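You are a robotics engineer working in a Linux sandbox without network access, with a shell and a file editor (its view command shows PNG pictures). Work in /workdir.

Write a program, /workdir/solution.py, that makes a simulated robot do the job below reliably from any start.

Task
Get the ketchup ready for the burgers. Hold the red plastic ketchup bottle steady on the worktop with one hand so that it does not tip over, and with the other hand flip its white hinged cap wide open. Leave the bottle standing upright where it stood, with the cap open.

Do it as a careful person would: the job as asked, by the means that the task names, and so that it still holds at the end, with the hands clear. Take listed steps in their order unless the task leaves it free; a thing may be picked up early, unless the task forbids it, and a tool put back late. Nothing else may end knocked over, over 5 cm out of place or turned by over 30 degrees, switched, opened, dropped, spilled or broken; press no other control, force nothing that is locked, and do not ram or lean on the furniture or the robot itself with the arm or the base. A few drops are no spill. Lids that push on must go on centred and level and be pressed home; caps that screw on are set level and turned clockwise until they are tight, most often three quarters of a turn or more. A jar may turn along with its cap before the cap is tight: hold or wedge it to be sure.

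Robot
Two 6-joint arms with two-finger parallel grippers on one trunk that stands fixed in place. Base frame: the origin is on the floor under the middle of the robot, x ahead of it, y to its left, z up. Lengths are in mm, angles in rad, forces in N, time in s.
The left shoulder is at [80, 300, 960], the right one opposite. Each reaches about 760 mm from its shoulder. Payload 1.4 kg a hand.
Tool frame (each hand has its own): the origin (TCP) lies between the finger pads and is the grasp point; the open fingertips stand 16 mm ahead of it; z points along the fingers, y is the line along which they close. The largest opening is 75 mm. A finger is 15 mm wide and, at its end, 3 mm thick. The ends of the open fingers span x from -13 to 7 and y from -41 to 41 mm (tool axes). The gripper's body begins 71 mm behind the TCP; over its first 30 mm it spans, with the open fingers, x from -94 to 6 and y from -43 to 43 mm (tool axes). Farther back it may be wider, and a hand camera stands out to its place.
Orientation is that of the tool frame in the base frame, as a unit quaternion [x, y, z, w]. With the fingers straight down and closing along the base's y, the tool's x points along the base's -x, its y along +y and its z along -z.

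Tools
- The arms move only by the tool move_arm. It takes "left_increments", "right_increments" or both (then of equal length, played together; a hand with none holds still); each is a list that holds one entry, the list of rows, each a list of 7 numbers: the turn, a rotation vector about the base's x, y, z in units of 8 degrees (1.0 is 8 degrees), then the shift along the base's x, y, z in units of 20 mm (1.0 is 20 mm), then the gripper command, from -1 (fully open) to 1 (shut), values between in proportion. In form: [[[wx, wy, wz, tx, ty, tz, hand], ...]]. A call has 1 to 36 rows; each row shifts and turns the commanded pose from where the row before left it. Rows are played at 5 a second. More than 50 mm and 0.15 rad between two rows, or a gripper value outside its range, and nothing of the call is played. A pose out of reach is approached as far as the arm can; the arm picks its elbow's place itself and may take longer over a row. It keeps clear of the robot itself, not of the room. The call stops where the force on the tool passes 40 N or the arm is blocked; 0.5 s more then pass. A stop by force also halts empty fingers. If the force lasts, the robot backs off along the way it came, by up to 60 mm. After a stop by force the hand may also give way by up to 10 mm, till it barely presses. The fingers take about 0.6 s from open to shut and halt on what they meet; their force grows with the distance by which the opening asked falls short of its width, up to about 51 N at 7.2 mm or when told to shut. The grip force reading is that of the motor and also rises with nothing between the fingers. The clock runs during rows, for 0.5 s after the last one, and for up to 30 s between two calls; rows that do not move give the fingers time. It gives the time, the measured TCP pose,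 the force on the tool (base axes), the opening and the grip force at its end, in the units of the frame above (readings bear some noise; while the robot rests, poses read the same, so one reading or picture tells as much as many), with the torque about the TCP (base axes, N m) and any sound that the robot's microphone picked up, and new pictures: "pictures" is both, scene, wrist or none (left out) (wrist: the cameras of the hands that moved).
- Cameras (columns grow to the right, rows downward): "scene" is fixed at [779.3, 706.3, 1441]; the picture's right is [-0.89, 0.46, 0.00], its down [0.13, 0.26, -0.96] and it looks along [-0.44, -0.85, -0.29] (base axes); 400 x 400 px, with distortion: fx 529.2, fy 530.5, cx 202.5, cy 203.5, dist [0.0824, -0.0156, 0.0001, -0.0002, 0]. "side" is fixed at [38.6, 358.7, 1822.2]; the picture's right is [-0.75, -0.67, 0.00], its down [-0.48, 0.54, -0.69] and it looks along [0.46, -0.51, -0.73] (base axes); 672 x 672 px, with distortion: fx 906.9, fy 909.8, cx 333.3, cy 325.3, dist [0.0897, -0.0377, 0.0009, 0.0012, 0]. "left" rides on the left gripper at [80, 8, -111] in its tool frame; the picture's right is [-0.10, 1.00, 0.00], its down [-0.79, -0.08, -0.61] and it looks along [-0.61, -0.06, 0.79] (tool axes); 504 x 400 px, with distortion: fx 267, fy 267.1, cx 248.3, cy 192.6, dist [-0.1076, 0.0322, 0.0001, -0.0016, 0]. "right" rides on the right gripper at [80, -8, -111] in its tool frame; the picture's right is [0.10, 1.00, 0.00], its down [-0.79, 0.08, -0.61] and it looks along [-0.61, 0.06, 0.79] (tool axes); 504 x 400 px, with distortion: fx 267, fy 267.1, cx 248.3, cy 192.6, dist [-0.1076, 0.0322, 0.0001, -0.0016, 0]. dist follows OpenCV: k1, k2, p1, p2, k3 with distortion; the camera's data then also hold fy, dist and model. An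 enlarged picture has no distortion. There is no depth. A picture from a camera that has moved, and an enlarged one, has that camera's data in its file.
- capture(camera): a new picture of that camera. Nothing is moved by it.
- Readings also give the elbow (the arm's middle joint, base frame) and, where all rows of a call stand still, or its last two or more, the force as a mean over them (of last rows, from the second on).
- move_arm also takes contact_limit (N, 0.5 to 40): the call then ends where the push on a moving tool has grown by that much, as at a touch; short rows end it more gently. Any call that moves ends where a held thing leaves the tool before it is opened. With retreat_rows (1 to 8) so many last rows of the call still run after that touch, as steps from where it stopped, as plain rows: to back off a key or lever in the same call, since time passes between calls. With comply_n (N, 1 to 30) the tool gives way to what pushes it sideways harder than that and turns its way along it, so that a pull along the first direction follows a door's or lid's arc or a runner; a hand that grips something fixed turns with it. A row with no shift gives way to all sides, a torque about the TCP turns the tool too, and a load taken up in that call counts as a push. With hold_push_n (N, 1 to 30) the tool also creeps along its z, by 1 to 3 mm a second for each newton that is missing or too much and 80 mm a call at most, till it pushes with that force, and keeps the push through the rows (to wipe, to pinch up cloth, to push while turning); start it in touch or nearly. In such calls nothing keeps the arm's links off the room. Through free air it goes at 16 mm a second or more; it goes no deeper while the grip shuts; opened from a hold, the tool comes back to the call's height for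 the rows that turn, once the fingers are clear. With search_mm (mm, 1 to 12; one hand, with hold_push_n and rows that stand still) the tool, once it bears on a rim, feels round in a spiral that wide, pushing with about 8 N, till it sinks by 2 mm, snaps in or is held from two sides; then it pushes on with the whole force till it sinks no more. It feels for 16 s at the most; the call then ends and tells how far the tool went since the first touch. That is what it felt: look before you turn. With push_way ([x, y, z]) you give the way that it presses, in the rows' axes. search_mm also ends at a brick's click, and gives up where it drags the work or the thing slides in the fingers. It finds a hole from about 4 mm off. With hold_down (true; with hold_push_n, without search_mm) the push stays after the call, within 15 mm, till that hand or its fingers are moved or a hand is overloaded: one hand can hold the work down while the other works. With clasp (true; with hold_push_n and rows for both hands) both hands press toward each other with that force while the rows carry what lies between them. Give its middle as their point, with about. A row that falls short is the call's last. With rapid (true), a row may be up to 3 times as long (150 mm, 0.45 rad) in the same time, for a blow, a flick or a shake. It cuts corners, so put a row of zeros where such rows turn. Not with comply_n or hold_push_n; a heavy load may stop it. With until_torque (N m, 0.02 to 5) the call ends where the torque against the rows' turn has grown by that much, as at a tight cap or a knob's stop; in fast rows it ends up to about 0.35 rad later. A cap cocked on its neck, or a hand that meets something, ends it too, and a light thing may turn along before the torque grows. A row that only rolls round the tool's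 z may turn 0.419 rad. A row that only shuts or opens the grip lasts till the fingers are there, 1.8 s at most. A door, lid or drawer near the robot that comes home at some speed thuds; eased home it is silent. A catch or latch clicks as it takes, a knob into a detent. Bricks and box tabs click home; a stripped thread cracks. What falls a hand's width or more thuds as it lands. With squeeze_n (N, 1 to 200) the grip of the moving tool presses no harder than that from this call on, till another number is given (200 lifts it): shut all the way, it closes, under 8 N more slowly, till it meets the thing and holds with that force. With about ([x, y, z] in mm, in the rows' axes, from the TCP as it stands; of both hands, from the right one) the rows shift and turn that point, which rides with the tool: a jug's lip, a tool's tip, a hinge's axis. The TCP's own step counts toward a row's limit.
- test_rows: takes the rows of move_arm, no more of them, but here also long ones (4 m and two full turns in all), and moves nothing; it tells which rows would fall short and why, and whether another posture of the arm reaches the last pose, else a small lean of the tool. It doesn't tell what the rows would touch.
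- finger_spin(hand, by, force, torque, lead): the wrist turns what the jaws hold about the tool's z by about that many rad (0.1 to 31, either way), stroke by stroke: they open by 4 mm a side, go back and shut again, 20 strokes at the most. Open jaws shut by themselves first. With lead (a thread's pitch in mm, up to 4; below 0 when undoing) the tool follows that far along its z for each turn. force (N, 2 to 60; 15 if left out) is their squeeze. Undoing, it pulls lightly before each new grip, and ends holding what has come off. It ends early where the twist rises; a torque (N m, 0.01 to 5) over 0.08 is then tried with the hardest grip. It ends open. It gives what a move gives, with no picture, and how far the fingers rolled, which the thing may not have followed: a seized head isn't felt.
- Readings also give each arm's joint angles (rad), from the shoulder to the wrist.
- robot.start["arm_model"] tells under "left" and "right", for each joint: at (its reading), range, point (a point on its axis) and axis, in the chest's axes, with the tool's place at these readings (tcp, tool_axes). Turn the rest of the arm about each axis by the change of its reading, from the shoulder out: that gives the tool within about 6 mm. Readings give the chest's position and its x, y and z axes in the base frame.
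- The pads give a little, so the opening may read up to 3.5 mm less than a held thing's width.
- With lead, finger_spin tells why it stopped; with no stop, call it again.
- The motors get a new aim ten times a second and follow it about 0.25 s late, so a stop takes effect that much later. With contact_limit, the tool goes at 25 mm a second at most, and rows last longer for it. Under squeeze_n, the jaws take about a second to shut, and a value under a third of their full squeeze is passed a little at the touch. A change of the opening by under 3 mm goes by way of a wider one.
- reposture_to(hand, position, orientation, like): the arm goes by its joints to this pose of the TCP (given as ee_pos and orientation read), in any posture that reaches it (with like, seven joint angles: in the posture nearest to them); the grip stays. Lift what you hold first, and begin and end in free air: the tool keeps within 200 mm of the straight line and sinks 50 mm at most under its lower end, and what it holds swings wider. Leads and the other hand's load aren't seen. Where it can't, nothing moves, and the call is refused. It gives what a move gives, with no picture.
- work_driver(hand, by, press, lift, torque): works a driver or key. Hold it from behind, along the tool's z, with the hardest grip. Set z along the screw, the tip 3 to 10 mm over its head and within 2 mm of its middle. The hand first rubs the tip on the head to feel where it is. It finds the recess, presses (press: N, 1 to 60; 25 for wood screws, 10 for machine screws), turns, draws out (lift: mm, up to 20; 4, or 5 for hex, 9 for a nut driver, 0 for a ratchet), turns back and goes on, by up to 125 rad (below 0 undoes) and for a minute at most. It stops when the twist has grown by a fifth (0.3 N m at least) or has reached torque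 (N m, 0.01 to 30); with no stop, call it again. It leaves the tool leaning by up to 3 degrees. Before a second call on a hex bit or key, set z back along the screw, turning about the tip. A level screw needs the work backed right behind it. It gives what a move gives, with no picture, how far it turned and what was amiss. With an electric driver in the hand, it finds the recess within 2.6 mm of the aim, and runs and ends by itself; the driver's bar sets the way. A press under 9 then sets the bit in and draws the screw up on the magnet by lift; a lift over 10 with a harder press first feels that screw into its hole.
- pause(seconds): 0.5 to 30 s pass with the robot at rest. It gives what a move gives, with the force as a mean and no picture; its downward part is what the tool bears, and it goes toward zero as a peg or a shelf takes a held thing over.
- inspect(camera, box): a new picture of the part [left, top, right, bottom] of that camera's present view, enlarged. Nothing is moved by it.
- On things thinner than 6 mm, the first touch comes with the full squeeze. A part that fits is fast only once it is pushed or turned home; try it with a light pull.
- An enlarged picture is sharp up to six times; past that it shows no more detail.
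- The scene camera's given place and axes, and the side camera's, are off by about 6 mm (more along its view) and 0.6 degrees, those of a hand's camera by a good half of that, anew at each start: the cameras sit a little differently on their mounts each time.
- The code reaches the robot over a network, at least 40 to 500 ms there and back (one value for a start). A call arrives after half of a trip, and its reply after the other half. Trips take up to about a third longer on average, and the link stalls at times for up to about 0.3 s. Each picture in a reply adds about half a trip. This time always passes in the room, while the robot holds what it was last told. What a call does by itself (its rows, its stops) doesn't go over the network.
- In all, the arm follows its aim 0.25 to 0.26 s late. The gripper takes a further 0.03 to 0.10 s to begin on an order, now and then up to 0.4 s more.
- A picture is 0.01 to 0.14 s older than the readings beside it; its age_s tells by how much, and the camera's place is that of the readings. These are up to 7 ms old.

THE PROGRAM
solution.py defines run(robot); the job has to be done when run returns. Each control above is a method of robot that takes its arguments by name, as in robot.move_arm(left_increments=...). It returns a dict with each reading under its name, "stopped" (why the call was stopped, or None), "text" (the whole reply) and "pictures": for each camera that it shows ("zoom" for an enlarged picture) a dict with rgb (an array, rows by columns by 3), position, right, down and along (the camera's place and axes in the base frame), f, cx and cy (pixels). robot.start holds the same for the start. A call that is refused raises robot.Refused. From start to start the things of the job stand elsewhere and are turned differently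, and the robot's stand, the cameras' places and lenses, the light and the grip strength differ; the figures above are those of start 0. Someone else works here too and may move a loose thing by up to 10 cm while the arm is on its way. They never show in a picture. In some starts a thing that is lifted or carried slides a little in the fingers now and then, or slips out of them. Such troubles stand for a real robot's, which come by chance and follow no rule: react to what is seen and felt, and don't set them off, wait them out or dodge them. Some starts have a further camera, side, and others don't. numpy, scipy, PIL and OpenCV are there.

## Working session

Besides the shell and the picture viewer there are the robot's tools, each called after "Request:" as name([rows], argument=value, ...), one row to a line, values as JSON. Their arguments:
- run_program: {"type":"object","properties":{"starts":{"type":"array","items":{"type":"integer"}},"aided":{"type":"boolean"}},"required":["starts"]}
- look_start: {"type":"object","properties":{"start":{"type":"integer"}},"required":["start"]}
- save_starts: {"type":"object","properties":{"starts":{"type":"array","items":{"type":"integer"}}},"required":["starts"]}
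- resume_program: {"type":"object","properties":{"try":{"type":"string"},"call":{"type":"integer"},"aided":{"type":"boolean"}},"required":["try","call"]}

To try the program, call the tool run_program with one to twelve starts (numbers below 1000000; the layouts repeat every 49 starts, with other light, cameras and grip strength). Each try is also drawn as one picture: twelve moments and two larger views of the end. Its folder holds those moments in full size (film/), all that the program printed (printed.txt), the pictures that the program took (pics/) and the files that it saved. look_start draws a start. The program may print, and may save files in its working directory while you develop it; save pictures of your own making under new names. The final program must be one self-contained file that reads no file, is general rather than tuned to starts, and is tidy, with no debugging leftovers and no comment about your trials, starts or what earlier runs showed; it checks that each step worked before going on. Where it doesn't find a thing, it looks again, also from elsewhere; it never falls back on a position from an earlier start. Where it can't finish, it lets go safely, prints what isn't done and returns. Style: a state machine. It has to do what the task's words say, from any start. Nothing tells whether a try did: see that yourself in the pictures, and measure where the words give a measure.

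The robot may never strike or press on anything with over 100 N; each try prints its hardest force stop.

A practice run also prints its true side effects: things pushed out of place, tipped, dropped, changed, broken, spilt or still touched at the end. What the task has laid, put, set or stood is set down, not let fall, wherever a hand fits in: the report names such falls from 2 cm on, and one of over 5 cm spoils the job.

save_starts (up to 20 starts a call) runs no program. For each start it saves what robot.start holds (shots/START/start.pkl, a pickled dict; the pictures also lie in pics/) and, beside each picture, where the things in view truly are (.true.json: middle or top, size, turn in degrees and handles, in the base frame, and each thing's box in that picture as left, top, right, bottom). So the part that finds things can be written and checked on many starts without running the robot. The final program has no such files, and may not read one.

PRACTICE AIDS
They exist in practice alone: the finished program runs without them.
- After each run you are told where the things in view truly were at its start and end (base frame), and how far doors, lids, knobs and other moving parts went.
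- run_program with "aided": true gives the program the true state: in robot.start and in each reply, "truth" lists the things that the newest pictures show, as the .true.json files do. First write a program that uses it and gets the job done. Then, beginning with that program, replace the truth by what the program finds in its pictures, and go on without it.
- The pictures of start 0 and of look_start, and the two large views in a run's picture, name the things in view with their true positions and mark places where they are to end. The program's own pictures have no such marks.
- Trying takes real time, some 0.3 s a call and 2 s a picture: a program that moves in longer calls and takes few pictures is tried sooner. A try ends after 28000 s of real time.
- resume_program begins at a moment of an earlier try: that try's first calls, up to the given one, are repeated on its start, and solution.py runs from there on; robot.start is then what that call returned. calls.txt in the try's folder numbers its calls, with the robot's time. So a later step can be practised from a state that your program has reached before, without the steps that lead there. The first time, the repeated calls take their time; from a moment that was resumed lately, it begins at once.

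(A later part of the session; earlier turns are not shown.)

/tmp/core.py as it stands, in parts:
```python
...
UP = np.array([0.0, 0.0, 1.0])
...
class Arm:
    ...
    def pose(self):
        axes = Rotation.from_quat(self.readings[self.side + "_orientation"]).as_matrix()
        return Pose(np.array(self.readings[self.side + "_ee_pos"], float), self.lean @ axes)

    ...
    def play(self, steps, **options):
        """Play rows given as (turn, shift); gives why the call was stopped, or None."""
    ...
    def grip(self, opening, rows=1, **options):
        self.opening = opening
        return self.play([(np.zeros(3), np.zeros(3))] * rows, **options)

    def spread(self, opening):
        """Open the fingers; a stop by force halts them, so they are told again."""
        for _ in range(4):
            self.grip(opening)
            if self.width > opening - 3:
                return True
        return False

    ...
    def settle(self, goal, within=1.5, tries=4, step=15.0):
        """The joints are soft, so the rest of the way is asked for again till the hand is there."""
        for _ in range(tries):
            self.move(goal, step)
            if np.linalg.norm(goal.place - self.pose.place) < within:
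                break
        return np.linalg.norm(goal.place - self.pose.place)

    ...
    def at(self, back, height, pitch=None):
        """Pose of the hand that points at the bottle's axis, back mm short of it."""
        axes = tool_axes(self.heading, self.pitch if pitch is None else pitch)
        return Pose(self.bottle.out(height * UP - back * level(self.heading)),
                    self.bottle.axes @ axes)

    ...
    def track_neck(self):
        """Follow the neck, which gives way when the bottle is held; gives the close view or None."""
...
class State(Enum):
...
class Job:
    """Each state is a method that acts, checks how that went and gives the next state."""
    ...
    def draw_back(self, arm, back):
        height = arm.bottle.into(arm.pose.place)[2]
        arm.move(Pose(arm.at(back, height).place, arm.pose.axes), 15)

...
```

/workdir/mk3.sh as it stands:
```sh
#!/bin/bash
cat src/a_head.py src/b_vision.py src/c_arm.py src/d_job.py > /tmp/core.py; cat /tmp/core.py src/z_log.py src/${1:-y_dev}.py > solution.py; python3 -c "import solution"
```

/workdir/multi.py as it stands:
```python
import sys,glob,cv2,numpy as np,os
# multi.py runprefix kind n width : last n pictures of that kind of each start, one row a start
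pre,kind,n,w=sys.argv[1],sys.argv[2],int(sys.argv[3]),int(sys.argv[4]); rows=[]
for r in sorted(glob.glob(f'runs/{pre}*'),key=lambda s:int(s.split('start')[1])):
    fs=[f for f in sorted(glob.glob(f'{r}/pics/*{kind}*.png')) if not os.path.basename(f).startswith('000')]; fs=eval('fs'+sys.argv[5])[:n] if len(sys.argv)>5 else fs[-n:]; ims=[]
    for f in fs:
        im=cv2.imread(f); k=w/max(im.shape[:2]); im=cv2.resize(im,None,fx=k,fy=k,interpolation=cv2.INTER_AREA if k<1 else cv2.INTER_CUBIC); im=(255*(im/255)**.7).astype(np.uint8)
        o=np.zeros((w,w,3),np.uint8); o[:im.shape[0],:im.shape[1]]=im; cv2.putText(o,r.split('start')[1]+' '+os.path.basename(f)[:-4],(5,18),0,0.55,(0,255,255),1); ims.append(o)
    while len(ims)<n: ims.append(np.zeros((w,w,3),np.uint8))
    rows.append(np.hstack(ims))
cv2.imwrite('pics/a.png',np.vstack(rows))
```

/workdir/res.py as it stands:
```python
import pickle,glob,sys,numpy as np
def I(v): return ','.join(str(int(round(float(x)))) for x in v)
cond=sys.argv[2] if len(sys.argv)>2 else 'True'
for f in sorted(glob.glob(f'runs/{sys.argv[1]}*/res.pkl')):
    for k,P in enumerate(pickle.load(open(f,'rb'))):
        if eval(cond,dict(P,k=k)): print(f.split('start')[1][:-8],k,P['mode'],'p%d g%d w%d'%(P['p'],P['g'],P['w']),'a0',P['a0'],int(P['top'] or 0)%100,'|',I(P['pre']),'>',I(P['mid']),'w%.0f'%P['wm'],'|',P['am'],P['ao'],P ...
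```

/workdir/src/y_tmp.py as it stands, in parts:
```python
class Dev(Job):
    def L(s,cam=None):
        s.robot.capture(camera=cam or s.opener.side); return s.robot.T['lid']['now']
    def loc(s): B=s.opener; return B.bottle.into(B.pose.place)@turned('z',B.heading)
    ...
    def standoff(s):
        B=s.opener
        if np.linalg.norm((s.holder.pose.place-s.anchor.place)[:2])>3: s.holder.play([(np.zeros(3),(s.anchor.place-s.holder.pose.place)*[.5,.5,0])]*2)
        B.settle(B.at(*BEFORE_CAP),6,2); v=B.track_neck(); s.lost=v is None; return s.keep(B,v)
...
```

Request:
run_program(starts=[0,9,11,19,25,30], aided=true)

```text
start 0: the program ran to its end; ended at 175 s after 138 calls; force stops 2, the hardest at 40 N; side effects: ketchup is still touched; picture: runs/040_start0/film.png
truly, at the start (base frame, mm): tomato ketchup bottle middle [514.0, 23.0, 1008.0], turned 153.0 degrees; tomato ketchup bottle flip lid middle [514.0, 23.0, 1110.0], turned to -0.0 degrees (shut 0.0, open 150.0); kitchen roll middle [478.0, -517.0, 1025.0], turned -60.0 degrees; bun top middle [731.0, 182.0, 931.0]
truly, at the end (base frame, mm): tomato ketchup bottle middle [516.0, 26.0, 1007.0]; tomato ketchup bottle flip lid middle [515.0, 28.0, 1108.0], turned to 0.3 degrees (shut 0.0, open 150.0); bun top middle [731.0, 69.0, 931.0]; serving platter middle [732.0, 125.0, 920.0], turned -90.0 degrees; bun top middle [731.0, 182.0, 931.0]
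truly, parts that move: tomato ketchup bottle flip lid turns from 0 (shut) to 150 (open) degrees: -0 at the start, -0 to 70.1 on the way, 0.3 at the end
 F!  reshut [-5,0,207]32.9 0.3 
 F! [-0.0, 0.8, 69.2, 0.3, 0.3, 0.3]

start 9: the program ran to its end; ended at 194 s after 173 calls; force stops 0; side effects: ketchup is still touched; picture: runs/040_start9/film.png
truly, at the start (base frame, mm): tomato ketchup bottle middle [490.0, -22.0, 1008.0], turned 37.0 degrees; tomato ketchup bottle flip lid middle [490.0, -22.0, 1110.0], turned to -0.0 degrees (shut 0.0, open 150.0); kitchen roll middle [528.0, -367.0, 1025.0], turned -60.0 degrees; dish brush middle [500.0, -575.0, 930.0], turned -78.0 degrees
truly, at the end (base frame, mm): tomato ketchup bottle middle [496.0, -24.0, 1007.0]; tomato ketchup bottle flip lid middle [496.0, -24.0, 1108.0], turned to 0.3 degrees (shut 0.0, open 150.0); kitchen roll middle [528.0, -367.0, 1025.0], turned -60.0 degrees; bun top middle [781.0, 219.0, 931.0]; serving platter middle [782.0, 275.0, 920.0], turned -90.0 degrees
truly, parts that move: tomato ketchup bottle flip lid turns from 0 (shut) to 150 (open) degrees: -0 at the start, -0 to 109 on the way, 0.3 at the end
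 reshut [-16,-1,209]68.2 [-2,-2,207]36.2 0.3 
[109.0, 0.3, 0.3, 0.3, 0.3, 0.3]

start 11: the program ran to its end; ended at 137 s after 141 calls; force stops 0; side effects: ketchup is still touched; picture: runs/040_start11/film.png
truly, at the start (base frame, mm): tomato ketchup bottle middle [489.0, 70.0, 1008.0], turned 47.0 degrees; tomato ketchup bottle flip lid middle [489.0, 70.0, 1110.0], turned to -0.0 degrees (shut 0.0, open 150.0); kitchen roll middle [528.0, -367.0, 1025.0], turned -60.0 degrees; dish brush middle [500.0, -575.0, 930.0], turned -78.0 degrees
truly, at the end (base frame, mm): tomato ketchup bottle middle [490.0, 70.0, 1007.0]; tomato ketchup bottle flip lid middle [493.0, 69.0, 1108.0], turned to 0.3 degrees (shut 0.0, open 150.0); bun top middle [781.0, 219.0, 931.0]; serving platter middle [782.0, 275.0, 920.0], turned -90.0 degrees; bun top middle [781.0, 332.0, 931.0]; kitchen roll middle [528.0, -367.0, 1025.0], turned -60.0 degrees
truly, parts that move: tomato ketchup bottle flip lid turns from 0 (shut) to 150 (open) degrees: -0 at the start, -0 to 49.5 on the way, 0.3 at the end
 reshut 0.8 
 reshut 0.3 
[0.3, 0.2, 0.6, 0.8, 26.6, 49.5]

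start 19: the program ran to its end; ended at 177 s after 143 calls; force stops 0; side effects: ketchup is still touched; picture: runs/040_start19/film.png
truly, at the start (base frame, mm): tomato ketchup bottle middle [473.0, 43.0, 1008.0], turned 154.0 degrees; tomato ketchup bottle flip lid middle [473.0, 43.0, 1110.0], turned to -0.0 degrees (shut 0.0, open 150.0); kitchen roll middle [528.0, -417.0, 1025.0], turned -60.0 degrees
truly, at the end (base frame, mm): tomato ketchup bottle middle [475.0, 53.0, 1007.0]; tomato ketchup bottle flip lid middle [477.0, 51.0, 1108.0], turned to 0.3 degrees (shut 0.0, open 150.0); bun top middle [781.0, 169.0, 931.0]; serving platter middle [782.0, 225.0, 920.0], turned -90.0 degrees; bun top middle [781.0, 282.0, 931.0]
truly, parts that move: tomato ketchup bottle flip lid turns from 0 (shut) to 150 (open) degrees: -0 at the start, -0 to 68 on the way, 0.3 at the end
 reshut [-3,0,206]33.7 0.3 
[-0.0, -0.0, 68.0, 0.3, 0.3, 0.3]

start 25: the program ran to its end; ended at 161 s after 123 calls; force stops 1, the hardest at 40 N; side effects: ketchup is still touched; picture: runs/040_start25/film.png
truly, at the start (base frame, mm): tomato ketchup bottle middle [526.0, 9.0, 1008.0], turned 49.0 degrees; tomato ketchup bottle flip lid middle [526.0, 9.0, 1110.0], turned to -0.0 degrees (shut 0.0, open 150.0); kitchen roll middle [578.0, -417.0, 1025.0], turned -60.0 degrees; dish brush middle [550.0, -625.0, 930.0], turned -78.0 degrees; bun top middle [831.0, 282.0, 931.0]; serving platter middle [832.0, 225.0, 920.0], turned -90.0 degrees
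truly, at the end (base frame, mm): tomato ketchup bottle middle [528.0, 7.0, 1009.0]; tomato ketchup bottle flip lid middle [533.0, 5.0, 1110.0], turned to 0.7 degrees (shut 0.0, open 150.0); bun top middle [831.0, 169.0, 931.0]; serving platter middle [832.0, 225.0, 920.0], turned -90.0 degrees; kitchen roll middle [578.0, -417.0, 1025.0], turned -60.0 degrees; bun top middle [831.0, 282.0, 931.0]
truly, parts that move: tomato ketchup bottle flip lid turns from 0 (shut) to 150 (open) degrees: -0 at the start, -0 to 0.8 on the way, 0.7 at the end
stopped in row 2 (left hand): the arm was blocked; the commanded pose is now the measured   F! [-0.0, -0.0, -0.0, 0.0, 0.8, 0.7]

start 30: the program ran to its end; ended at 132 s after 147 calls; force stops 2, the hardest at 40 N; side effects: ketchup is still touched; picture: runs/040_start30/film.png
truly, at the start (base frame, mm): tomato ketchup bottle middle [519.0, 96.0, 1008.0], turned 44.0 degrees; tomato ketchup bottle flip lid middle [519.0, 96.0, 1110.0], turned to -0.0 degrees (shut 0.0, open 150.0); kitchen roll middle [478.0, -417.0, 1025.0], turned -60.0 degrees; dish brush middle [450.0, -625.0, 930.0], turned -78.0 degrees; bun top middle [731.0, 282.0, 931.0]; serving platter middle [732.0, 225.0, 920.0], turned -90.0 degrees; tongs middle [668.0, 566.0, 925.0], turned 92.0 degrees; bun top middle [731.0, 169.0, 931.0]
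truly, at the end (base frame, mm): tomato ketchup bottle middle [525.0, 86.0, 1007.0]; tomato ketchup bottle flip lid middle [526.0, 85.0, 1108.0], turned to 0.3 degrees (shut 0.0, open 150.0); bun top middle [731.0, 169.0, 931.0]; serving platter middle [732.0, 225.0, 920.0], turned -90.0 degrees; bun top middle [731.0, 282.0, 931.0]
truly, parts that move: tomato ketchup bottle flip lid turns from 0 (shut) to 150 (open) degrees: -0 at the start, -0 to 94.5 on the way, 0.3 at the end
 F!  reshut [-6,-1,217]0.4 
 F!  reshut 0.3 
[-0.0, 94.5, 53.5, 0.4, 0.3, 0.3]
```

```bash
cd /workdir; python3 res.py 040
```

```text
0 0 r70 p5 g0 w26 a0 0.1 23 | 2,0,181 > -1,2,202 w41 | -0.0 -0.0 -0.0   piv 6,10,0
0 1 r140 p5 g0 w32 a0 -0.0 25 | 9,0,179 > 21,-2,210 w31 | 0.5 0.8 0.8 S  piv 3,4,-1
0 2 r140 p20 g0 w36 a0 0.8 7 | 3,-1,182 > 5,-4,259 w35 | 69.2 69.2 69.2   piv 4,4,-2
0 3 r70 p5 g0 w32 a0 0.3 5 | 3,0,181 > 8,-4,181 w38 | 0.1 0.3 0.3 S  piv 3,5,-2
0 4 r70 p20 g0 w32 a0 0.3 5 | 1,-2,178 > 3,-4,236 w32 | 0.3 0.3 0.3   piv 3,5,-2
0 5 r70 p20 g0 w32 a0 0.3 5 | 5,0,182 > 9,-3,243 w36 | 0.3 0.3 0.3   piv 3,5,-2
11 0 r70 p20 g0 w32 a0 -0.0 25 | 10,1,176 > 5,1,182 w33 | 0.5 0.2 0.3   piv 11,-7,0
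11 1 r140 p20 g0 w36 a0 0.3 20 | 7,0,185 > 13,4,297 w39 | 0.1 0.2 0.2   piv 10,-7,0
11 2 r140 p20 g0 w32 a0 0.2 21 | 1,1,171 > 14,4,315 w32 | 0.6 0.6 0.6   piv 10,-3,0
11 3 r140 p20 g0 w26 a0 0.6 8 | 4,0,183 > 16,4,257 w26 | 0.8 0.8 0.8   piv 8,-3,0
11 4 r70 p5 g0 w32 a0 0.8 7 | 6,1,180 > 8,2,232 w31 | 26.4 26.4 26.6   piv 6,-1,0
11 5 r70 p20 g0 w36 a0 0.8 7 | 1,1,184 > 3,2,256 w36 | 49.5 49.5 49.5   piv 5,-1,-2
19 0 r70 p5 g0 w26 a0 -0.0 27 | 7,0,181 > 8,-4,238 w26 | -0.0 -0.0 -0.0   piv 11,20,1
19 1 r70 p5 g0 w36 a0 -0.0 24 | 12,0,185 > 14,-2,234 w35 | -0.0 -0.0 -0.0   piv 6,18,0
19 2 r70 p20 g0 w32 a0 -0.0 23 | 1,0,186 > 4,-2,254 w32 | 67.9 68.0 68.0   piv 7,12,-2
19 3 r70 p5 g0 w32 a0 0.3 5 | 1,-1,175 > 5,0,230 w32 | 0.3 0.3 0.3   piv 5,10,-3
19 4 r70 p20 g0 w26 a0 0.3 5 | 9,0,179 > 13,-3,244 w26 | 0.3 0.3 0.3   piv 5,10,-3
19 5 r70 p5 g0 w36 a0 0.3 5 | 9,0,182 > 12,-2,249 w36 | 0.3 0.3 0.3   piv 8,7,-3
25 0 r140 p5 g0 w32 a0 0.3 19 | 8,0,183 > 9,1,293 w30 | -0.0 -0.0 -0.0   piv 19,-10,1
25 1 r140 p5 g0 w26 a0 -0.0 15 | 7,0,176 > -6,1,180 w29 | -0.0 -0.0 -0.0   piv 21,-9,1
25 2 r70 p20 g0 w36 a0 -0.0 17 | 5,0,176 > -1,0,187 w40 | -0.0 -0.0 -0.0   piv 21,-14,1
25 3 r70 p20 g0 w26 a0 -0.0 18 | 4,0,183 > 4,5,238 w26 | 0.1 0.1 0.0  C piv 11,-8,0
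25 4 r70 p5 g0 w26 a0 0.0 24 | 8,0,182 > 19,2,211 w28 | 0.8 0.8 0.8 S  piv 7,-3,0
25 5 r70 p20 g0 w32 a0 0.8 8 | 1,0,183 > 3,2,213 w32 | 0.7 0.7 0.7   piv 7,-3,0
30 0 r140 p5 g0 w32 a0 -0.0 26 | 5,-1,173 > 0,-4,176 w32 | -0.0 -0.0 -0.0   piv 10,-7,0
30 1 r140 p20 g0 w32 a0 -0.0 17 | 7,0,175 > 2,3,226 w32 | 94.5 94.5 94.5 S  piv 4,2,-2
30 2 r140 p5 g0 w26 a0 0.4 5 | 5,-1,167 > 1,0,236 w26 | 58.8 53.5 53.5 S  piv 11,-10,-1
30 3 r140 p5 g0 w32 a0 0.3 4 | 8,-1,180 > 11,3,315 w35 | 0.3 0.3 0.4   piv 11,-11,-2
30 4 r140 p20 g0 w26 a0 0.4 4 | 3,0,187 > 4,2,242 w26 | 0.3 0.3 0.3   piv 9,-8,-2
30 5 r70 p5 g0 w26 a0 0.3 4 | 9,0,185 > 14,2,243 w26 | 0.3 0.3 0.3   piv 9,-8,-2
9 0 r140 p5 g0 w26 a0 -0.0 18 | 11,0,180 > 16,4,296 w26 | 109.0 109.0 109.0   piv 7,-4,-1
9 1 r140 p20 g0 w26 a0 0.3 4 | 7,1,184 > 10,1,238 w26 | 0.3 0.3 0.3   piv 7,-4,-2
9 2 r70 p5 g0 w26 a0 0.3 4 | 10,0,183 > 14,2,241 w26 | 0.3 0.3 0.3   piv 8,-4,-2
9 3 r70 p20 g0 w26 a0 0.3 4 | 12,-1,185 > 15,3,239 w26 | 0.3 0.3 0.3   piv 7,-4,-2
9 4 r140 p20 g0 w36 a0 0.3 4 | 12,0,170 > 31,2,311 w36 | 0.3 0.3 0.3   piv 6,-1,-3
9 5 r140 p20 g0 w26 a0 0.3 4 | 3,0,185 > 13,6,289 w26 | 0.3 0.3 0.3   piv 7,-1,-3
```

```bash
cd /workdir; python3 res.py 036 'top<1111 and (pre[2]<176 or mid[2]<178)'; python3 multi.py 040 zoom 8 190 '[3::2]'
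```

```text
0 3 lift p5 g0 w28 a0 0.4 4 | 12,0,171 > 13,0,210 w28 | 0.4 0.4 0.4   piv 1,1,-2
0 9 lift p20 g25 w18 a0 0.4 5 | 9,-9,171 > 29,1,198 w18 | 0.3 0.3 0.3   piv -2,15,-2
0 11 lift p20 g0 w28 a0 0.3 6 | 9,0,166 > 9,3,169 w32 | 32.3 32.4 33.2   piv -1,17,0
0 13 lift p5 g25 w18 a0 0.3 5 | 19,-3,173 > 30,3,200 w18 | 0.4 0.4 0.3 S C piv -3,13,-2
11 2 press p20 g0 w18 a0 0.3 5 | 12,0,165 > 25,-3,163 w21 | 0.1 0.3 0.4   piv 12,-6,-3
11 3 plain p5 g0 w18 a0 0.4 4 | 5,0,176 > 16,0,208 w18 | 0.5 0.4 0.4 S  piv 14,-5,-3
19 9 lift p20 g25 w28 a0 0.3 4 | 16,-3,175 > 33,4,203 w24 | -0.0 0.2 0.2 S C piv 2,9,-2
19 11 lift p5 g0 w18 a0 0.3 5 | 9,-3,170 > 11,5,176 w20 | 0.3 0.3 0.3   piv 0,9,-3
25 5 press p5 g25 w18 a0 0.8 7 | 5,3,176 > 12,0,169 w21 | 76.6 76.6 76.6   piv 1,0,-2
25 11 lift p20 g0 w18 a0 0.3 5 | 17,2,172 > 24,0,201 w18 | -0.0 0.2 0.2 S  piv 7,-2,-2
30 1 press p20 g0 w18 a0 0.8 7 | 12,-1,170 > 25,0,166 w19 | 54.2 54.2 54.2   piv 8,0,-1
30 7 lift p20 g25 w28 a0 0.3 5 | 12,7,175 > 37,-7,198 w28 | 0.2 0.3 0.3   piv 6,2,-2
30 11 plain p5 g0 w18 a0 0.4 4 | 14,0,176 > 20,4,200 w35 | 0.2 0.3 0.3   piv 6,7,-3
30 13 lift p5 g0 w18 a0 0.3 4 | 16,0,174 > 20,1,210 w18 | 0.4 0.4 0.3   piv 12,2,-2
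48 5 press p5 g0 w18 a0 0.3 4 | 11,1,175 > 25,-4,209 w18 | 0.3 0.3 0.3 S  piv 4,-1,-2
```

View /workdir/pics/a.png

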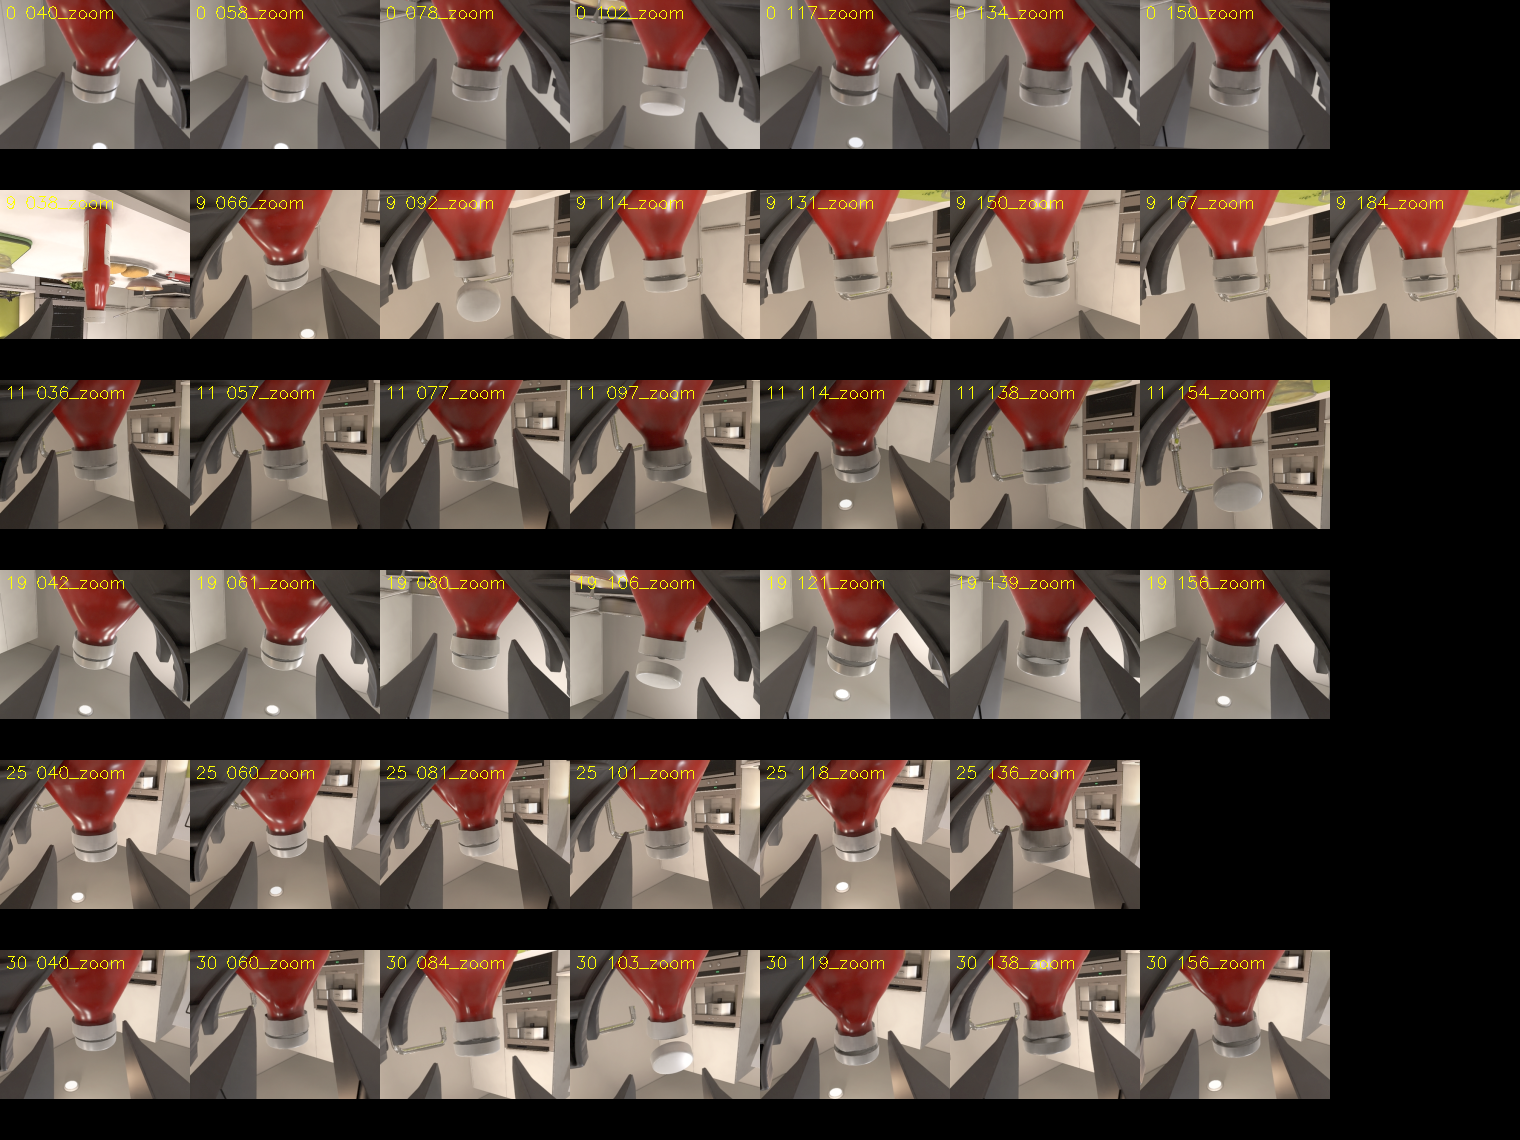

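```bash
cd /workdir; cat > src/y_r6.py <<'E'
N=7; SEED=3
def draw(rng,calm):
    if calm: return dict(z=rng.uniform(166,171),back=rng.uniform(-12,-4),p=20,g=0,w=14,mode='press')
    return dict(z=rng.uniform(179,186),back=rng.uniform(-20,-12),p=20,g=0,w=22,mode='lift')
def act(s,B,P):
    B.opening=P['w']; dz={'plain':0,'press':-6,'lift':14}[P['mode']]
    B.play([(np.zeros(3),np.zeros(3))]+[(np.zeros(3),dz*UP)]*3,squeeze_n=200)
    P['mid']=s.loc(); P['wm']=B.width; P['am']=s.L(); B.spread(56); P['ao']=s.L()
E
cat > src/y_seq.py <<'E'
def hold(s):
    B=s.opener; s.rng=np.random.default_rng(int(abs(B.pose.place[0]*1000))+SEED); s.P0=P=draw(s.rng,False); s.pmax=B.pitch; P['p']=B.pitch=min(P['p'],s.pmax); B.opening=56
    B.settle(B.at(45,P['z']+2),3,2); B.track_neck(); B.settle(B.at(P['back'],P['z']),2,3); s.robot.T0=dict(s.robot.T)
    s.anchor=s.holder.pose; return Job.hold(s)
def examine(s):
    B=s.opener; a=0
    for k in range(N):
        top=s.robot.T['bottle'].get('top_z',1199); n0=len(s.robot.log)
        if k:
            P=draw(s.rng,top<1111); P['p']=B.pitch=min(P['p'],s.pmax); B.settle(B.at(45,P['z']+2),3,2); B.track_neck(); B.settle(B.at(P['back'],P['z']),2,3)
        else: P=s.P0
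        P.update(a0=a,top=top,pre=s.loc()); act(s,B,P)
        s.draw_back(B,62); P['a']=a=s.standoff()
        P['stop']=sum('force' in (r.get('stopped') or '') for _,_,r in s.robot.log[n0:]); P['click']=sum('click' in r['text'] for _,_,r in s.robot.log[n0:])
        P['piv']=(np.array(s.robot.T['lid']['pivot'])-s.robot.T0['lid']['pivot'])@B.bottle.axes; s.res.append(P)
        if a>5 or s.lost: break
    print([round(P['a'],1) for P in s.res]); return State.END
Dev.hold=hold; Dev.examine=examine
E
cat src/y_rand.py src/y_r6.py src/y_seq.py > src/y_tmp.py; ./mk3.sh y_tmp
```

```text
(no output)
```

Request:
run_program(starts=[0,9,11,19,25,30,38,48,32,14,44,4], aided=true)

```text
start 0: the program ran to its end; ended at 59 s after 41 calls; force stops 0; side effects: ketchup is still touched; picture: runs/041_start0/film.png
truly, at the start (base frame, mm): tomato ketchup bottle middle [514.0, 23.0, 1008.0], turned 153.0 degrees; tomato ketchup bottle flip lid middle [514.0, 23.0, 1110.0], turned to -0.0 degrees (shut 0.0, open 150.0); kitchen roll middle [478.0, -517.0, 1025.0], turned -60.0 degrees; bun top middle [731.0, 182.0, 931.0]
truly, at the end (base frame, mm): tomato ketchup bottle middle [515.0, 24.0, 1008.0]; tomato ketchup bottle flip lid middle [511.0, 15.0, 1124.0], turned to 54.7 degrees (shut 0.0, open 150.0); bun top middle [731.0, 69.0, 931.0]; serving platter middle [732.0, 125.0, 920.0], turned -90.0 degrees; bun top middle [731.0, 182.0, 931.0]
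truly, parts that move: tomato ketchup bottle flip lid turns from 0 (shut) to 150 (open) degrees: -0 at the start, -0 to 54.7 on the way, 54.7 at the end
[54.7]

start 9: the program ran to its end; ended at 85 s after 74 calls; force stops 1, the hardest at 69 N; side effects: ketchup is still touched; picture: runs/041_start9/film.png
truly, at the start (base frame, mm): tomato ketchup bottle middle [490.0, -22.0, 1008.0], turned 37.0 degrees; tomato ketchup bottle flip lid middle [490.0, -22.0, 1110.0], turned to -0.0 degrees (shut 0.0, open 150.0); kitchen roll middle [528.0, -367.0, 1025.0], turned -60.0 degrees; dish brush middle [500.0, -575.0, 930.0], turned -78.0 degrees
truly, at the end (base frame, mm): tomato ketchup bottle middle [495.0, -28.0, 1008.0]; tomato ketchup bottle flip lid middle [491.0, -21.0, 1123.0], turned to 48.8 degrees (shut 0.0, open 150.0); kitchen roll middle [528.0, -367.0, 1025.0], turned -60.0 degrees; bun top middle [781.0, 219.0, 931.0]; serving platter middle [782.0, 275.0, 920.0], turned -90.0 degrees
truly, parts that move: tomato ketchup bottle flip lid turns from 0 (shut) to 150 (open) degrees: -0 at the start, -0 to 48.8 on the way, 48.8 at the end
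 F! [-0.0, 0.7, 48.8]

start 11: the program ran to its end; ended at 46 s after 42 calls; force stops 0; side effects: ketchup is still touched; picture: runs/041_start11/film.png
truly, at the start (base frame, mm): tomato ketchup bottle middle [489.0, 70.0, 1008.0], turned 47.0 degrees; tomato ketchup bottle flip lid middle [489.0, 70.0, 1110.0], turned to -0.0 degrees (shut 0.0, open 150.0); kitchen roll middle [528.0, -367.0, 1025.0], turned -60.0 degrees; dish brush middle [500.0, -575.0, 930.0], turned -78.0 degrees
truly, at the end (base frame, mm): tomato ketchup bottle middle [489.0, 69.0, 1010.0]; tomato ketchup bottle flip lid middle [486.0, 72.0, 1120.0], turned to 30.4 degrees (shut 0.0, open 150.0); bun top middle [781.0, 219.0, 931.0]; serving platter middle [782.0, 275.0, 920.0], turned -90.0 degrees; bun top middle [781.0, 332.0, 931.0]; kitchen roll middle [528.0, -367.0, 1025.0], turned -60.0 degrees
truly, parts that move: tomato ketchup bottle flip lid turns from 0 (shut) to 150 (open) degrees: -0 at the start, -0 to 30.6 on the way, 30.4 at the end
[30.4]

start 19: the program ran to its end; ended at 52 s after 37 calls; force stops 1, the hardest at 40 N; side effects: ketchup is still touched; picture: runs/041_start19/film.png
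truly, at the start (base frame, mm): tomato ketchup bottle middle [473.0, 43.0, 1008.0], turned 154.0 degrees; tomato ketchup bottle flip lid middle [473.0, 43.0, 1110.0], turned to -0.0 degrees (shut 0.0, open 150.0); kitchen roll middle [528.0, -417.0, 1025.0], turned -60.0 degrees
truly, at the end (base frame, mm): tomato ketchup bottle middle [474.0, 45.0, 1008.0]; tomato ketchup bottle flip lid middle [470.0, 37.0, 1123.0], turned to 50.6 degrees (shut 0.0, open 150.0); bun top middle [781.0, 169.0, 931.0]; serving platter middle [782.0, 225.0, 920.0], turned -90.0 degrees; bun top middle [781.0, 282.0, 931.0]; kitchen roll middle [528.0, -417.0, 1025.0], turned -60.0 degrees
truly, parts that move: tomato ketchup bottle flip lid turns from 0 (shut) to 150 (open) degrees: -0 at the start, -0 to 50.6 on the way, 50.6 at the end
 F! [50.6]

start 25: the program ran to its end; ended at 77 s after 54 calls; force stops 1, the hardest at 40 N; side effects: ketchup is still touched; picture: runs/041_start25/film.png
truly, at the start (base frame, mm): tomato ketchup bottle middle [526.0, 9.0, 1008.0], turned 49.0 degrees; tomato ketchup bottle flip lid middle [526.0, 9.0, 1110.0], turned to -0.0 degrees (shut 0.0, open 150.0); kitchen roll middle [578.0, -417.0, 1025.0], turned -60.0 degrees; dish brush middle [550.0, -625.0, 930.0], turned -78.0 degrees; bun top middle [831.0, 282.0, 931.0]; serving platter middle [832.0, 225.0, 920.0], turned -90.0 degrees
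truly, at the end (base frame, mm): tomato ketchup bottle middle [527.0, 10.0, 1008.0]; tomato ketchup bottle flip lid middle [510.0, 25.0, 1126.0], turned to 89.7 degrees (shut 0.0, open 150.0); bun top middle [831.0, 169.0, 931.0]; serving platter middle [832.0, 225.0, 920.0], turned -90.0 degrees; kitchen roll middle [578.0, -417.0, 1025.0], turned -60.0 degrees; bun top middle [831.0, 282.0, 931.0]
truly, parts that move: tomato ketchup bottle flip lid turns from 0 (shut) to 150 (open) degrees: -0 at the start, -0 to 90.2 on the way, 89.7 at the end
 F! [-0.0, 89.7]

start 30: the program ran to its end; ended at 45 s after 43 calls; force stops 0; side effects: ketchup is still touched; ketchup does not stay where it was left; picture: runs/041_start30/film.png
truly, at the start (base frame, mm): tomato ketchup bottle middle [519.0, 96.0, 1008.0], turned 44.0 degrees; tomato ketchup bottle flip lid middle [519.0, 96.0, 1110.0], turned to -0.0 degrees (shut 0.0, open 150.0); kitchen roll middle [478.0, -417.0, 1025.0], turned -60.0 degrees; dish brush middle [450.0, -625.0, 930.0], turned -78.0 degrees; bun top middle [731.0, 282.0, 931.0]; serving platter middle [732.0, 225.0, 920.0], turned -90.0 degrees; tongs middle [668.0, 566.0, 925.0], turned 92.0 degrees; bun top middle [731.0, 169.0, 931.0]
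truly, at the end (base frame, mm): tomato ketchup bottle middle [519.0, 94.0, 1010.0]; tomato ketchup bottle flip lid middle [514.0, 98.0, 1124.0], turned to 44.5 degrees (shut 0.0, open 150.0); bun top middle [731.0, 169.0, 931.0]; serving platter middle [732.0, 225.0, 920.0], turned -90.0 degrees; bun top middle [731.0, 282.0, 931.0]
truly, parts that move: tomato ketchup bottle flip lid turns from 0 (shut) to 150 (open) degrees: -0 at the start, -0 to 44.5 on the way, 44.5 at the end
[44.5]

start 38: the program ran to its end; ended at 78 s after 57 calls; force stops 1, the hardest at 40 N; side effects: ketchup is still touched; picture: runs/041_start38/film.png
truly, at the start (base frame, mm): tomato ketchup bottle middle [505.0, -4.0, 1008.0], turned 141.0 degrees; tomato ketchup bottle flip lid middle [505.0, -4.0, 1110.0], turned to -0.0 degrees (shut 0.0, open 150.0); kitchen roll middle [378.0, -417.0, 1025.0], turned -60.0 degrees; bun top middle [631.0, 282.0, 931.0]; serving platter middle [632.0, 225.0, 920.0], turned -90.0 degrees; bun top middle [631.0, 169.0, 931.0]; dish brush middle [350.0, -625.0, 930.0], turned -78.0 degrees; tongs middle [568.0, 566.0, 925.0], turned 92.0 degrees; sponge middle [500.0, -680.0, 926.0]
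truly, at the end (base frame, mm): tomato ketchup bottle middle [506.0, -3.0, 1008.0]; tomato ketchup bottle flip lid middle [492.0, -18.0, 1126.0], turned to 85.7 degrees (shut 0.0, open 150.0); bun top middle [631.0, 169.0, 931.0]; serving platter middle [632.0, 225.0, 920.0], turned -90.0 degrees; bun top middle [631.0, 282.0, 931.0]; mayonnaise tub middle [778.0, -197.0, 946.0], turned -90.0 degrees; kitchen roll middle [378.0, -417.0, 1025.0], turned -60.0 degrees; pale chopping board middle [791.0, -268.0, 911.0], turned -89.0 degrees; chopping board middle [795.0, -271.0, 920.0], turned -88.0 degrees
truly, parts that move: tomato ketchup bottle flip lid turns from 0 (shut) to 150 (open) degrees: -0 at the start, -0 to 85.7 on the way, 85.7 at the end
 F! [-0.0, 85.7]

start 48: the program ran to its end; ended at 49 s after 42 calls; force stops 0; side effects: ketchup is still touched; picture: runs/041_start48/film.png
truly, at the start (base frame, mm): tomato ketchup bottle middle [486.0, 15.0, 1008.0], turned 31.0 degrees; tomato ketchup bottle flip lid middle [486.0, 15.0, 1110.0], turned to -0.0 degrees (shut 0.0, open 150.0); kitchen roll middle [378.0, -417.0, 1025.0], turned -60.0 degrees; tongs middle [568.0, 566.0, 925.0], turned 92.0 degrees; dish brush middle [350.0, -625.0, 930.0], turned -78.0 degrees; tap lever middle [604.0, -595.0, 965.0], turned to -0.0 degrees (shut 0.0, open 50.0); sponge middle [500.0, -680.0, 926.0]; bun top middle [631.0, 282.0, 931.0]
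truly, at the end (base frame, mm): tomato ketchup bottle middle [485.0, 14.0, 1010.0]; tomato ketchup bottle flip lid middle [484.0, 16.0, 1117.0], turned to 21.1 degrees (shut 0.0, open 150.0); bun top middle [631.0, 169.0, 931.0]; serving platter middle [632.0, 225.0, 920.0], turned -90.0 degrees; bun top middle [631.0, 282.0, 931.0]; mayonnaise tub middle [778.0, -197.0, 946.0], turned -90.0 degrees; kitchen roll middle [378.0, -417.0, 1025.0], turned -60.0 degrees; pale chopping board middle [791.0, -268.0, 911.0], turned -89.0 degrees; chopping board middle [795.0, -271.0, 920.0], turned -88.0 degrees
truly, parts that move: tomato ketchup bottle flip lid turns from 0 (shut) to 150 (open) degrees: -0 at the start, -0 to 21.1 on the way, 21.1 at the end; tap lever turns from 0 (shut) to 50 (open) degrees: -0 at the start, -0 to -0 on the way, -0 at the end
[21.0]

start 32: the program ran to its end; ended at 88 s after 73 calls; force stops 1, the hardest at 40 N; side effects: ketchup poured by the flow law (a stand-in: does not count); ketchup is still touched; picture: runs/041_start32/film.png
truly, at the start (base frame, mm): tomato ketchup bottle middle [573.0, 62.0, 1008.0], turned 85.0 degrees; tomato ketchup bottle flip lid middle [573.0, 62.0, 1110.0], turned to -0.0 degrees (shut 0.0, open 150.0); kitchen roll middle [528.0, -417.0, 1025.0], turned -60.0 degrees; dish brush middle [500.0, -625.0, 930.0], turned -78.0 degrees
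truly, at the end (base frame, mm): tomato ketchup bottle middle [577.0, 58.0, 1008.0]; tomato ketchup bottle flip lid middle [561.0, 63.0, 1125.0], turned to 68.0 degrees (shut 0.0, open 150.0); bun top middle [781.0, 169.0, 931.0]; serving platter middle [782.0, 225.0, 920.0], turned -90.0 degrees; bun top middle [781.0, 282.0, 931.0]; mayonnaise tub middle [928.0, -197.0, 946.0], turned -90.0 degrees
truly, parts that move: tomato ketchup bottle flip lid turns from 0 (shut) to 150 (open) degrees: -0 at the start, -0 to 68 on the way, 68 at the end
 F! [0.1, 0.7, 68.0]

start 14: the program ran to its end; ended at 42 s after 44 calls; force stops 0; side effects: ketchup is still touched; picture: runs/041_start14/film.png
truly, at the start (base frame, mm): tomato ketchup bottle middle [465.0, -37.0, 1008.0], turned 78.0 degrees; tomato ketchup bottle flip lid middle [465.0, -37.0, 1110.0], turned to -0.0 degrees (shut 0.0, open 150.0); kitchen roll middle [528.0, -467.0, 1025.0], turned -60.0 degrees
truly, at the end (base frame, mm): tomato ketchup bottle middle [465.0, -36.0, 1008.0]; tomato ketchup bottle flip lid middle [458.0, -33.0, 1122.0], turned to 45.4 degrees (shut 0.0, open 150.0); bun top middle [781.0, 119.0, 931.0]; serving platter middle [782.0, 175.0, 920.0], turned -90.0 degrees; kitchen roll middle [528.0, -467.0, 1025.0], turned -60.0 degrees; bun top middle [781.0, 232.0, 931.0]
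truly, parts that move: tomato ketchup bottle flip lid turns from 0 (shut) to 150 (open) degrees: -0 at the start, -0 to 45.4 on the way, 45.4 at the end
[45.4]

start 44: the program ran to its end; ended at 121 s after 136 calls; force stops 2, the hardest at 40 N; side effects: ketchup is still touched; picture: runs/041_start44/film.png
truly, at the start (base frame, mm): tomato ketchup bottle middle [504.0, -130.0, 1008.0], turned 76.0 degrees; tomato ketchup bottle flip lid middle [504.0, -130.0, 1110.0], turned to -0.0 degrees (shut 0.0, open 150.0); kitchen roll middle [528.0, -467.0, 1025.0], turned -60.0 degrees
truly, at the end (base frame, mm): tomato ketchup bottle middle [512.0, -139.0, 1007.0]; tomato ketchup bottle flip lid middle [512.0, -141.0, 1108.0], turned to 0.6 degrees (shut 0.0, open 150.0); kitchen roll middle [528.0, -467.0, 1025.0], turned -60.0 degrees; bun top middle [781.0, 119.0, 931.0]; serving platter middle [782.0, 175.0, 920.0], turned -90.0 degrees; bun top middle [781.0, 232.0, 931.0]
truly, parts that move: tomato ketchup bottle flip lid turns from 0 (shut) to 150 (open) degrees: -0 at the start, -0 to 18.5 on the way, 0.6 at the end
 F!  F! [0.4, 0.4, 0.4, 0.5, 0.4, 0.5, 0.6]

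start 4: the program ran to its end; ended at 51 s after 38 calls; force stops 1, the hardest at 40 N; side effects: ketchup is still touched; picture: runs/041_start4/film.png
truly, at the start (base frame, mm): tomato ketchup bottle middle [484.0, 46.0, 1008.0], turned 179.0 degrees; tomato ketchup bottle flip lid middle [484.0, 46.0, 1110.0], turned to -0.0 degrees (shut 0.0, open 150.0); kitchen roll middle [528.0, -417.0, 1025.0], turned -60.0 degrees; dish brush middle [500.0, -625.0, 930.0], turned -78.0 degrees
truly, at the end (base frame, mm): tomato ketchup bottle middle [484.0, 47.0, 1010.0]; tomato ketchup bottle flip lid middle [483.0, 42.0, 1123.0], turned to 41.1 degrees (shut 0.0, open 150.0); bun top middle [781.0, 169.0, 931.0]; serving platter middle [782.0, 225.0, 920.0], turned -90.0 degrees; kitchen roll middle [528.0, -417.0, 1025.0], turned -60.0 degrees
truly, parts that move: tomato ketchup bottle flip lid turns from 0 (shut) to 150 (open) degrees: -0 at the start, -0 to 41.1 on the way, 41.1 at the end
 F! [41.0]
```

```bash
cd /workdir; python3 res.py 041
```

```text
0 0 lift p20 g0 w22 a0 0 25 | 20,-1,183 > 31,2,221 w22 | 20.8 54.7 54.7   piv 0,-2,-2
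11 0 lift p20 g0 w22 a0 0 25 | 15,-1,186 > 16,-2,227 w22 | 30.2 30.3 30.4   piv -1,-2,0
14 0 lift p20 g0 w22 a0 0 27 | 17,1,185 > 27,1,236 w22 | 45.3 45.3 45.4  C piv 4,0,-2
19 0 lift p20 g0 w22 a0 0 23 | 17,0,183 > 27,1,214 w22 | 9.4 50.5 50.6 S  piv 0,-4,-2
25 0 lift p20 g0 w22 a0 0 24 | 20,1,182 > 20,-1,223 w22 | -0.0 -0.0 -0.0  C piv 0,-4,-1
25 1 lift p20 g0 w22 a0 -0.0 27 | 21,0,181 > 30,-1,211 w24 | 0.7 90.2 89.7 S  piv 1,0,-2
30 0 lift p20 g0 w22 a0 0 25 | 20,1,188 > 20,-1,229 w22 | 44.3 44.4 44.5   piv -2,-2,0
32 0 lift p20 g0 w22 a0 0 19 | 13,0,183 > 17,4,220 w22 | -0.0 0.1 0.1   piv 1,-4,-1
32 1 lift p20 g0 w22 a0 0.1 20 | 15,1,178 > 26,5,208 w22 | 0.4 0.7 0.7 S  piv 3,-2,-1
32 2 press p20 g0 w14 a0 0.7 7 | 10,-4,165 > 23,-10,166 w15 | 68.0 68.0 68.0   piv 1,-4,-2
38 0 lift p20 g0 w22 a0 0 25 | 20,0,184 > 23,0,212 w22 | -0.0 -0.0 -0.0   piv 0,-9,0
38 1 lift p20 g0 w22 a0 -0.0 22 | 13,0,183 > 22,3,213 w22 | 0.6 85.7 85.7 S  piv 1,-3,-2
4 0 lift p15 g0 w22 a0 0 24 | 16,1,179 > 24,0,213 w22 | 9.0 40.8 41.0 S  piv 1,-3,0
44 0 lift p20 g0 w22 a0 0 21 | 16,-1,179 > 24,2,215 w22 | 13.8 0.5 0.4 S C piv -3,1,-3
44 1 press p20 g0 w14 a0 0.4 4 | 5,3,163 > 16,8,165 w20 | 0.1 0.3 0.4   piv -2,-9,-3
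44 2 press p20 g0 w14 a0 0.4 4 | 11,0,171 > 37,-5,212 w17 | 0.4 0.4 0.4 S  piv -2,-8,-3
44 3 press p20 g0 w14 a0 0.4 4 | 6,4,159 > 15,7,163 w18 | 0.3 0.4 0.5   piv -6,-7,-3
44 4 press p20 g0 w14 a0 0.5 4 | 4,1,160 > 10,6,161 w22 | 0.3 0.3 0.4   piv -9,-7,-4
44 5 press p20 g0 w14 a0 0.4 4 | 5,1,160 > 12,4,161 w24 | 0.2 0.5 0.5   piv -23,-9,-5
44 6 press p20 g0 w14 a0 0.5 5 | 8,4,160 > 25,19,169 w34 | 12.4 0.4 0.6  C piv -24,-8,-3
48 0 lift p20 g0 w22 a0 0 26 | 14,0,183 > 14,-3,224 w22 | 20.8 20.9 21.0   piv -2,0,0
9 0 lift p20 g0 w22 a0 0 23 | 17,0,182 > 21,2,226 w22 | 0.0 -0.0 -0.0   piv 2,-20,1
9 1 lift p20 g0 w22 a0 -0.0 14 | 13,1,186 > 46,-11,209 w22 | 0.7 0.7 0.7 S C piv 1,-11,0
9 2 press p20 g0 w14 a0 0.7 8 | 11,-2,165 > 18,-2,162 w17 | 35.8 36.1 48.8   piv 2,-8,-2
```

```bash
cd /workdir; cat > src/y_r6.py <<'E'
N=7; SEED=4; K=[0]
def draw(rng,calm):
    if calm: return dict(z=rng.uniform(168,172),back=rng.uniform(-12,-4),p=20,g=0,w=22,mode='plain',sq=200)
    K[0]+=1; sq=[14,20,28,38,200,200,200,200][K[0]-1]
    return dict(z=rng.uniform(183,188),back=rng.uniform(-20,-14),p=20,g=sq,w=22,mode='lift',sq=sq)
def act(s,B,P):
    B.grip(48)
    B.opening=P['w']; dz={'plain':0,'press':-6,'lift':14}[P['mode']]
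    B.play([(np.zeros(3),np.zeros(3))]*(1+(P['sq']<200))+[(np.zeros(3),dz*UP)]*3,squeeze_n=P['sq'])
    P['mid']=s.loc(); P['wm']=B.width; P['am']=s.L(); B.opening=56
    if P['mid'][2]>195: B.play([(np.zeros(3),25*UP)])
    B.spread(56); P['ao']=s.L()
E
cat src/y_rand.py src/y_r6.py src/y_seq.py > src/y_tmp.py; ./mk3.sh y_tmp
```

```text
(no output)
```

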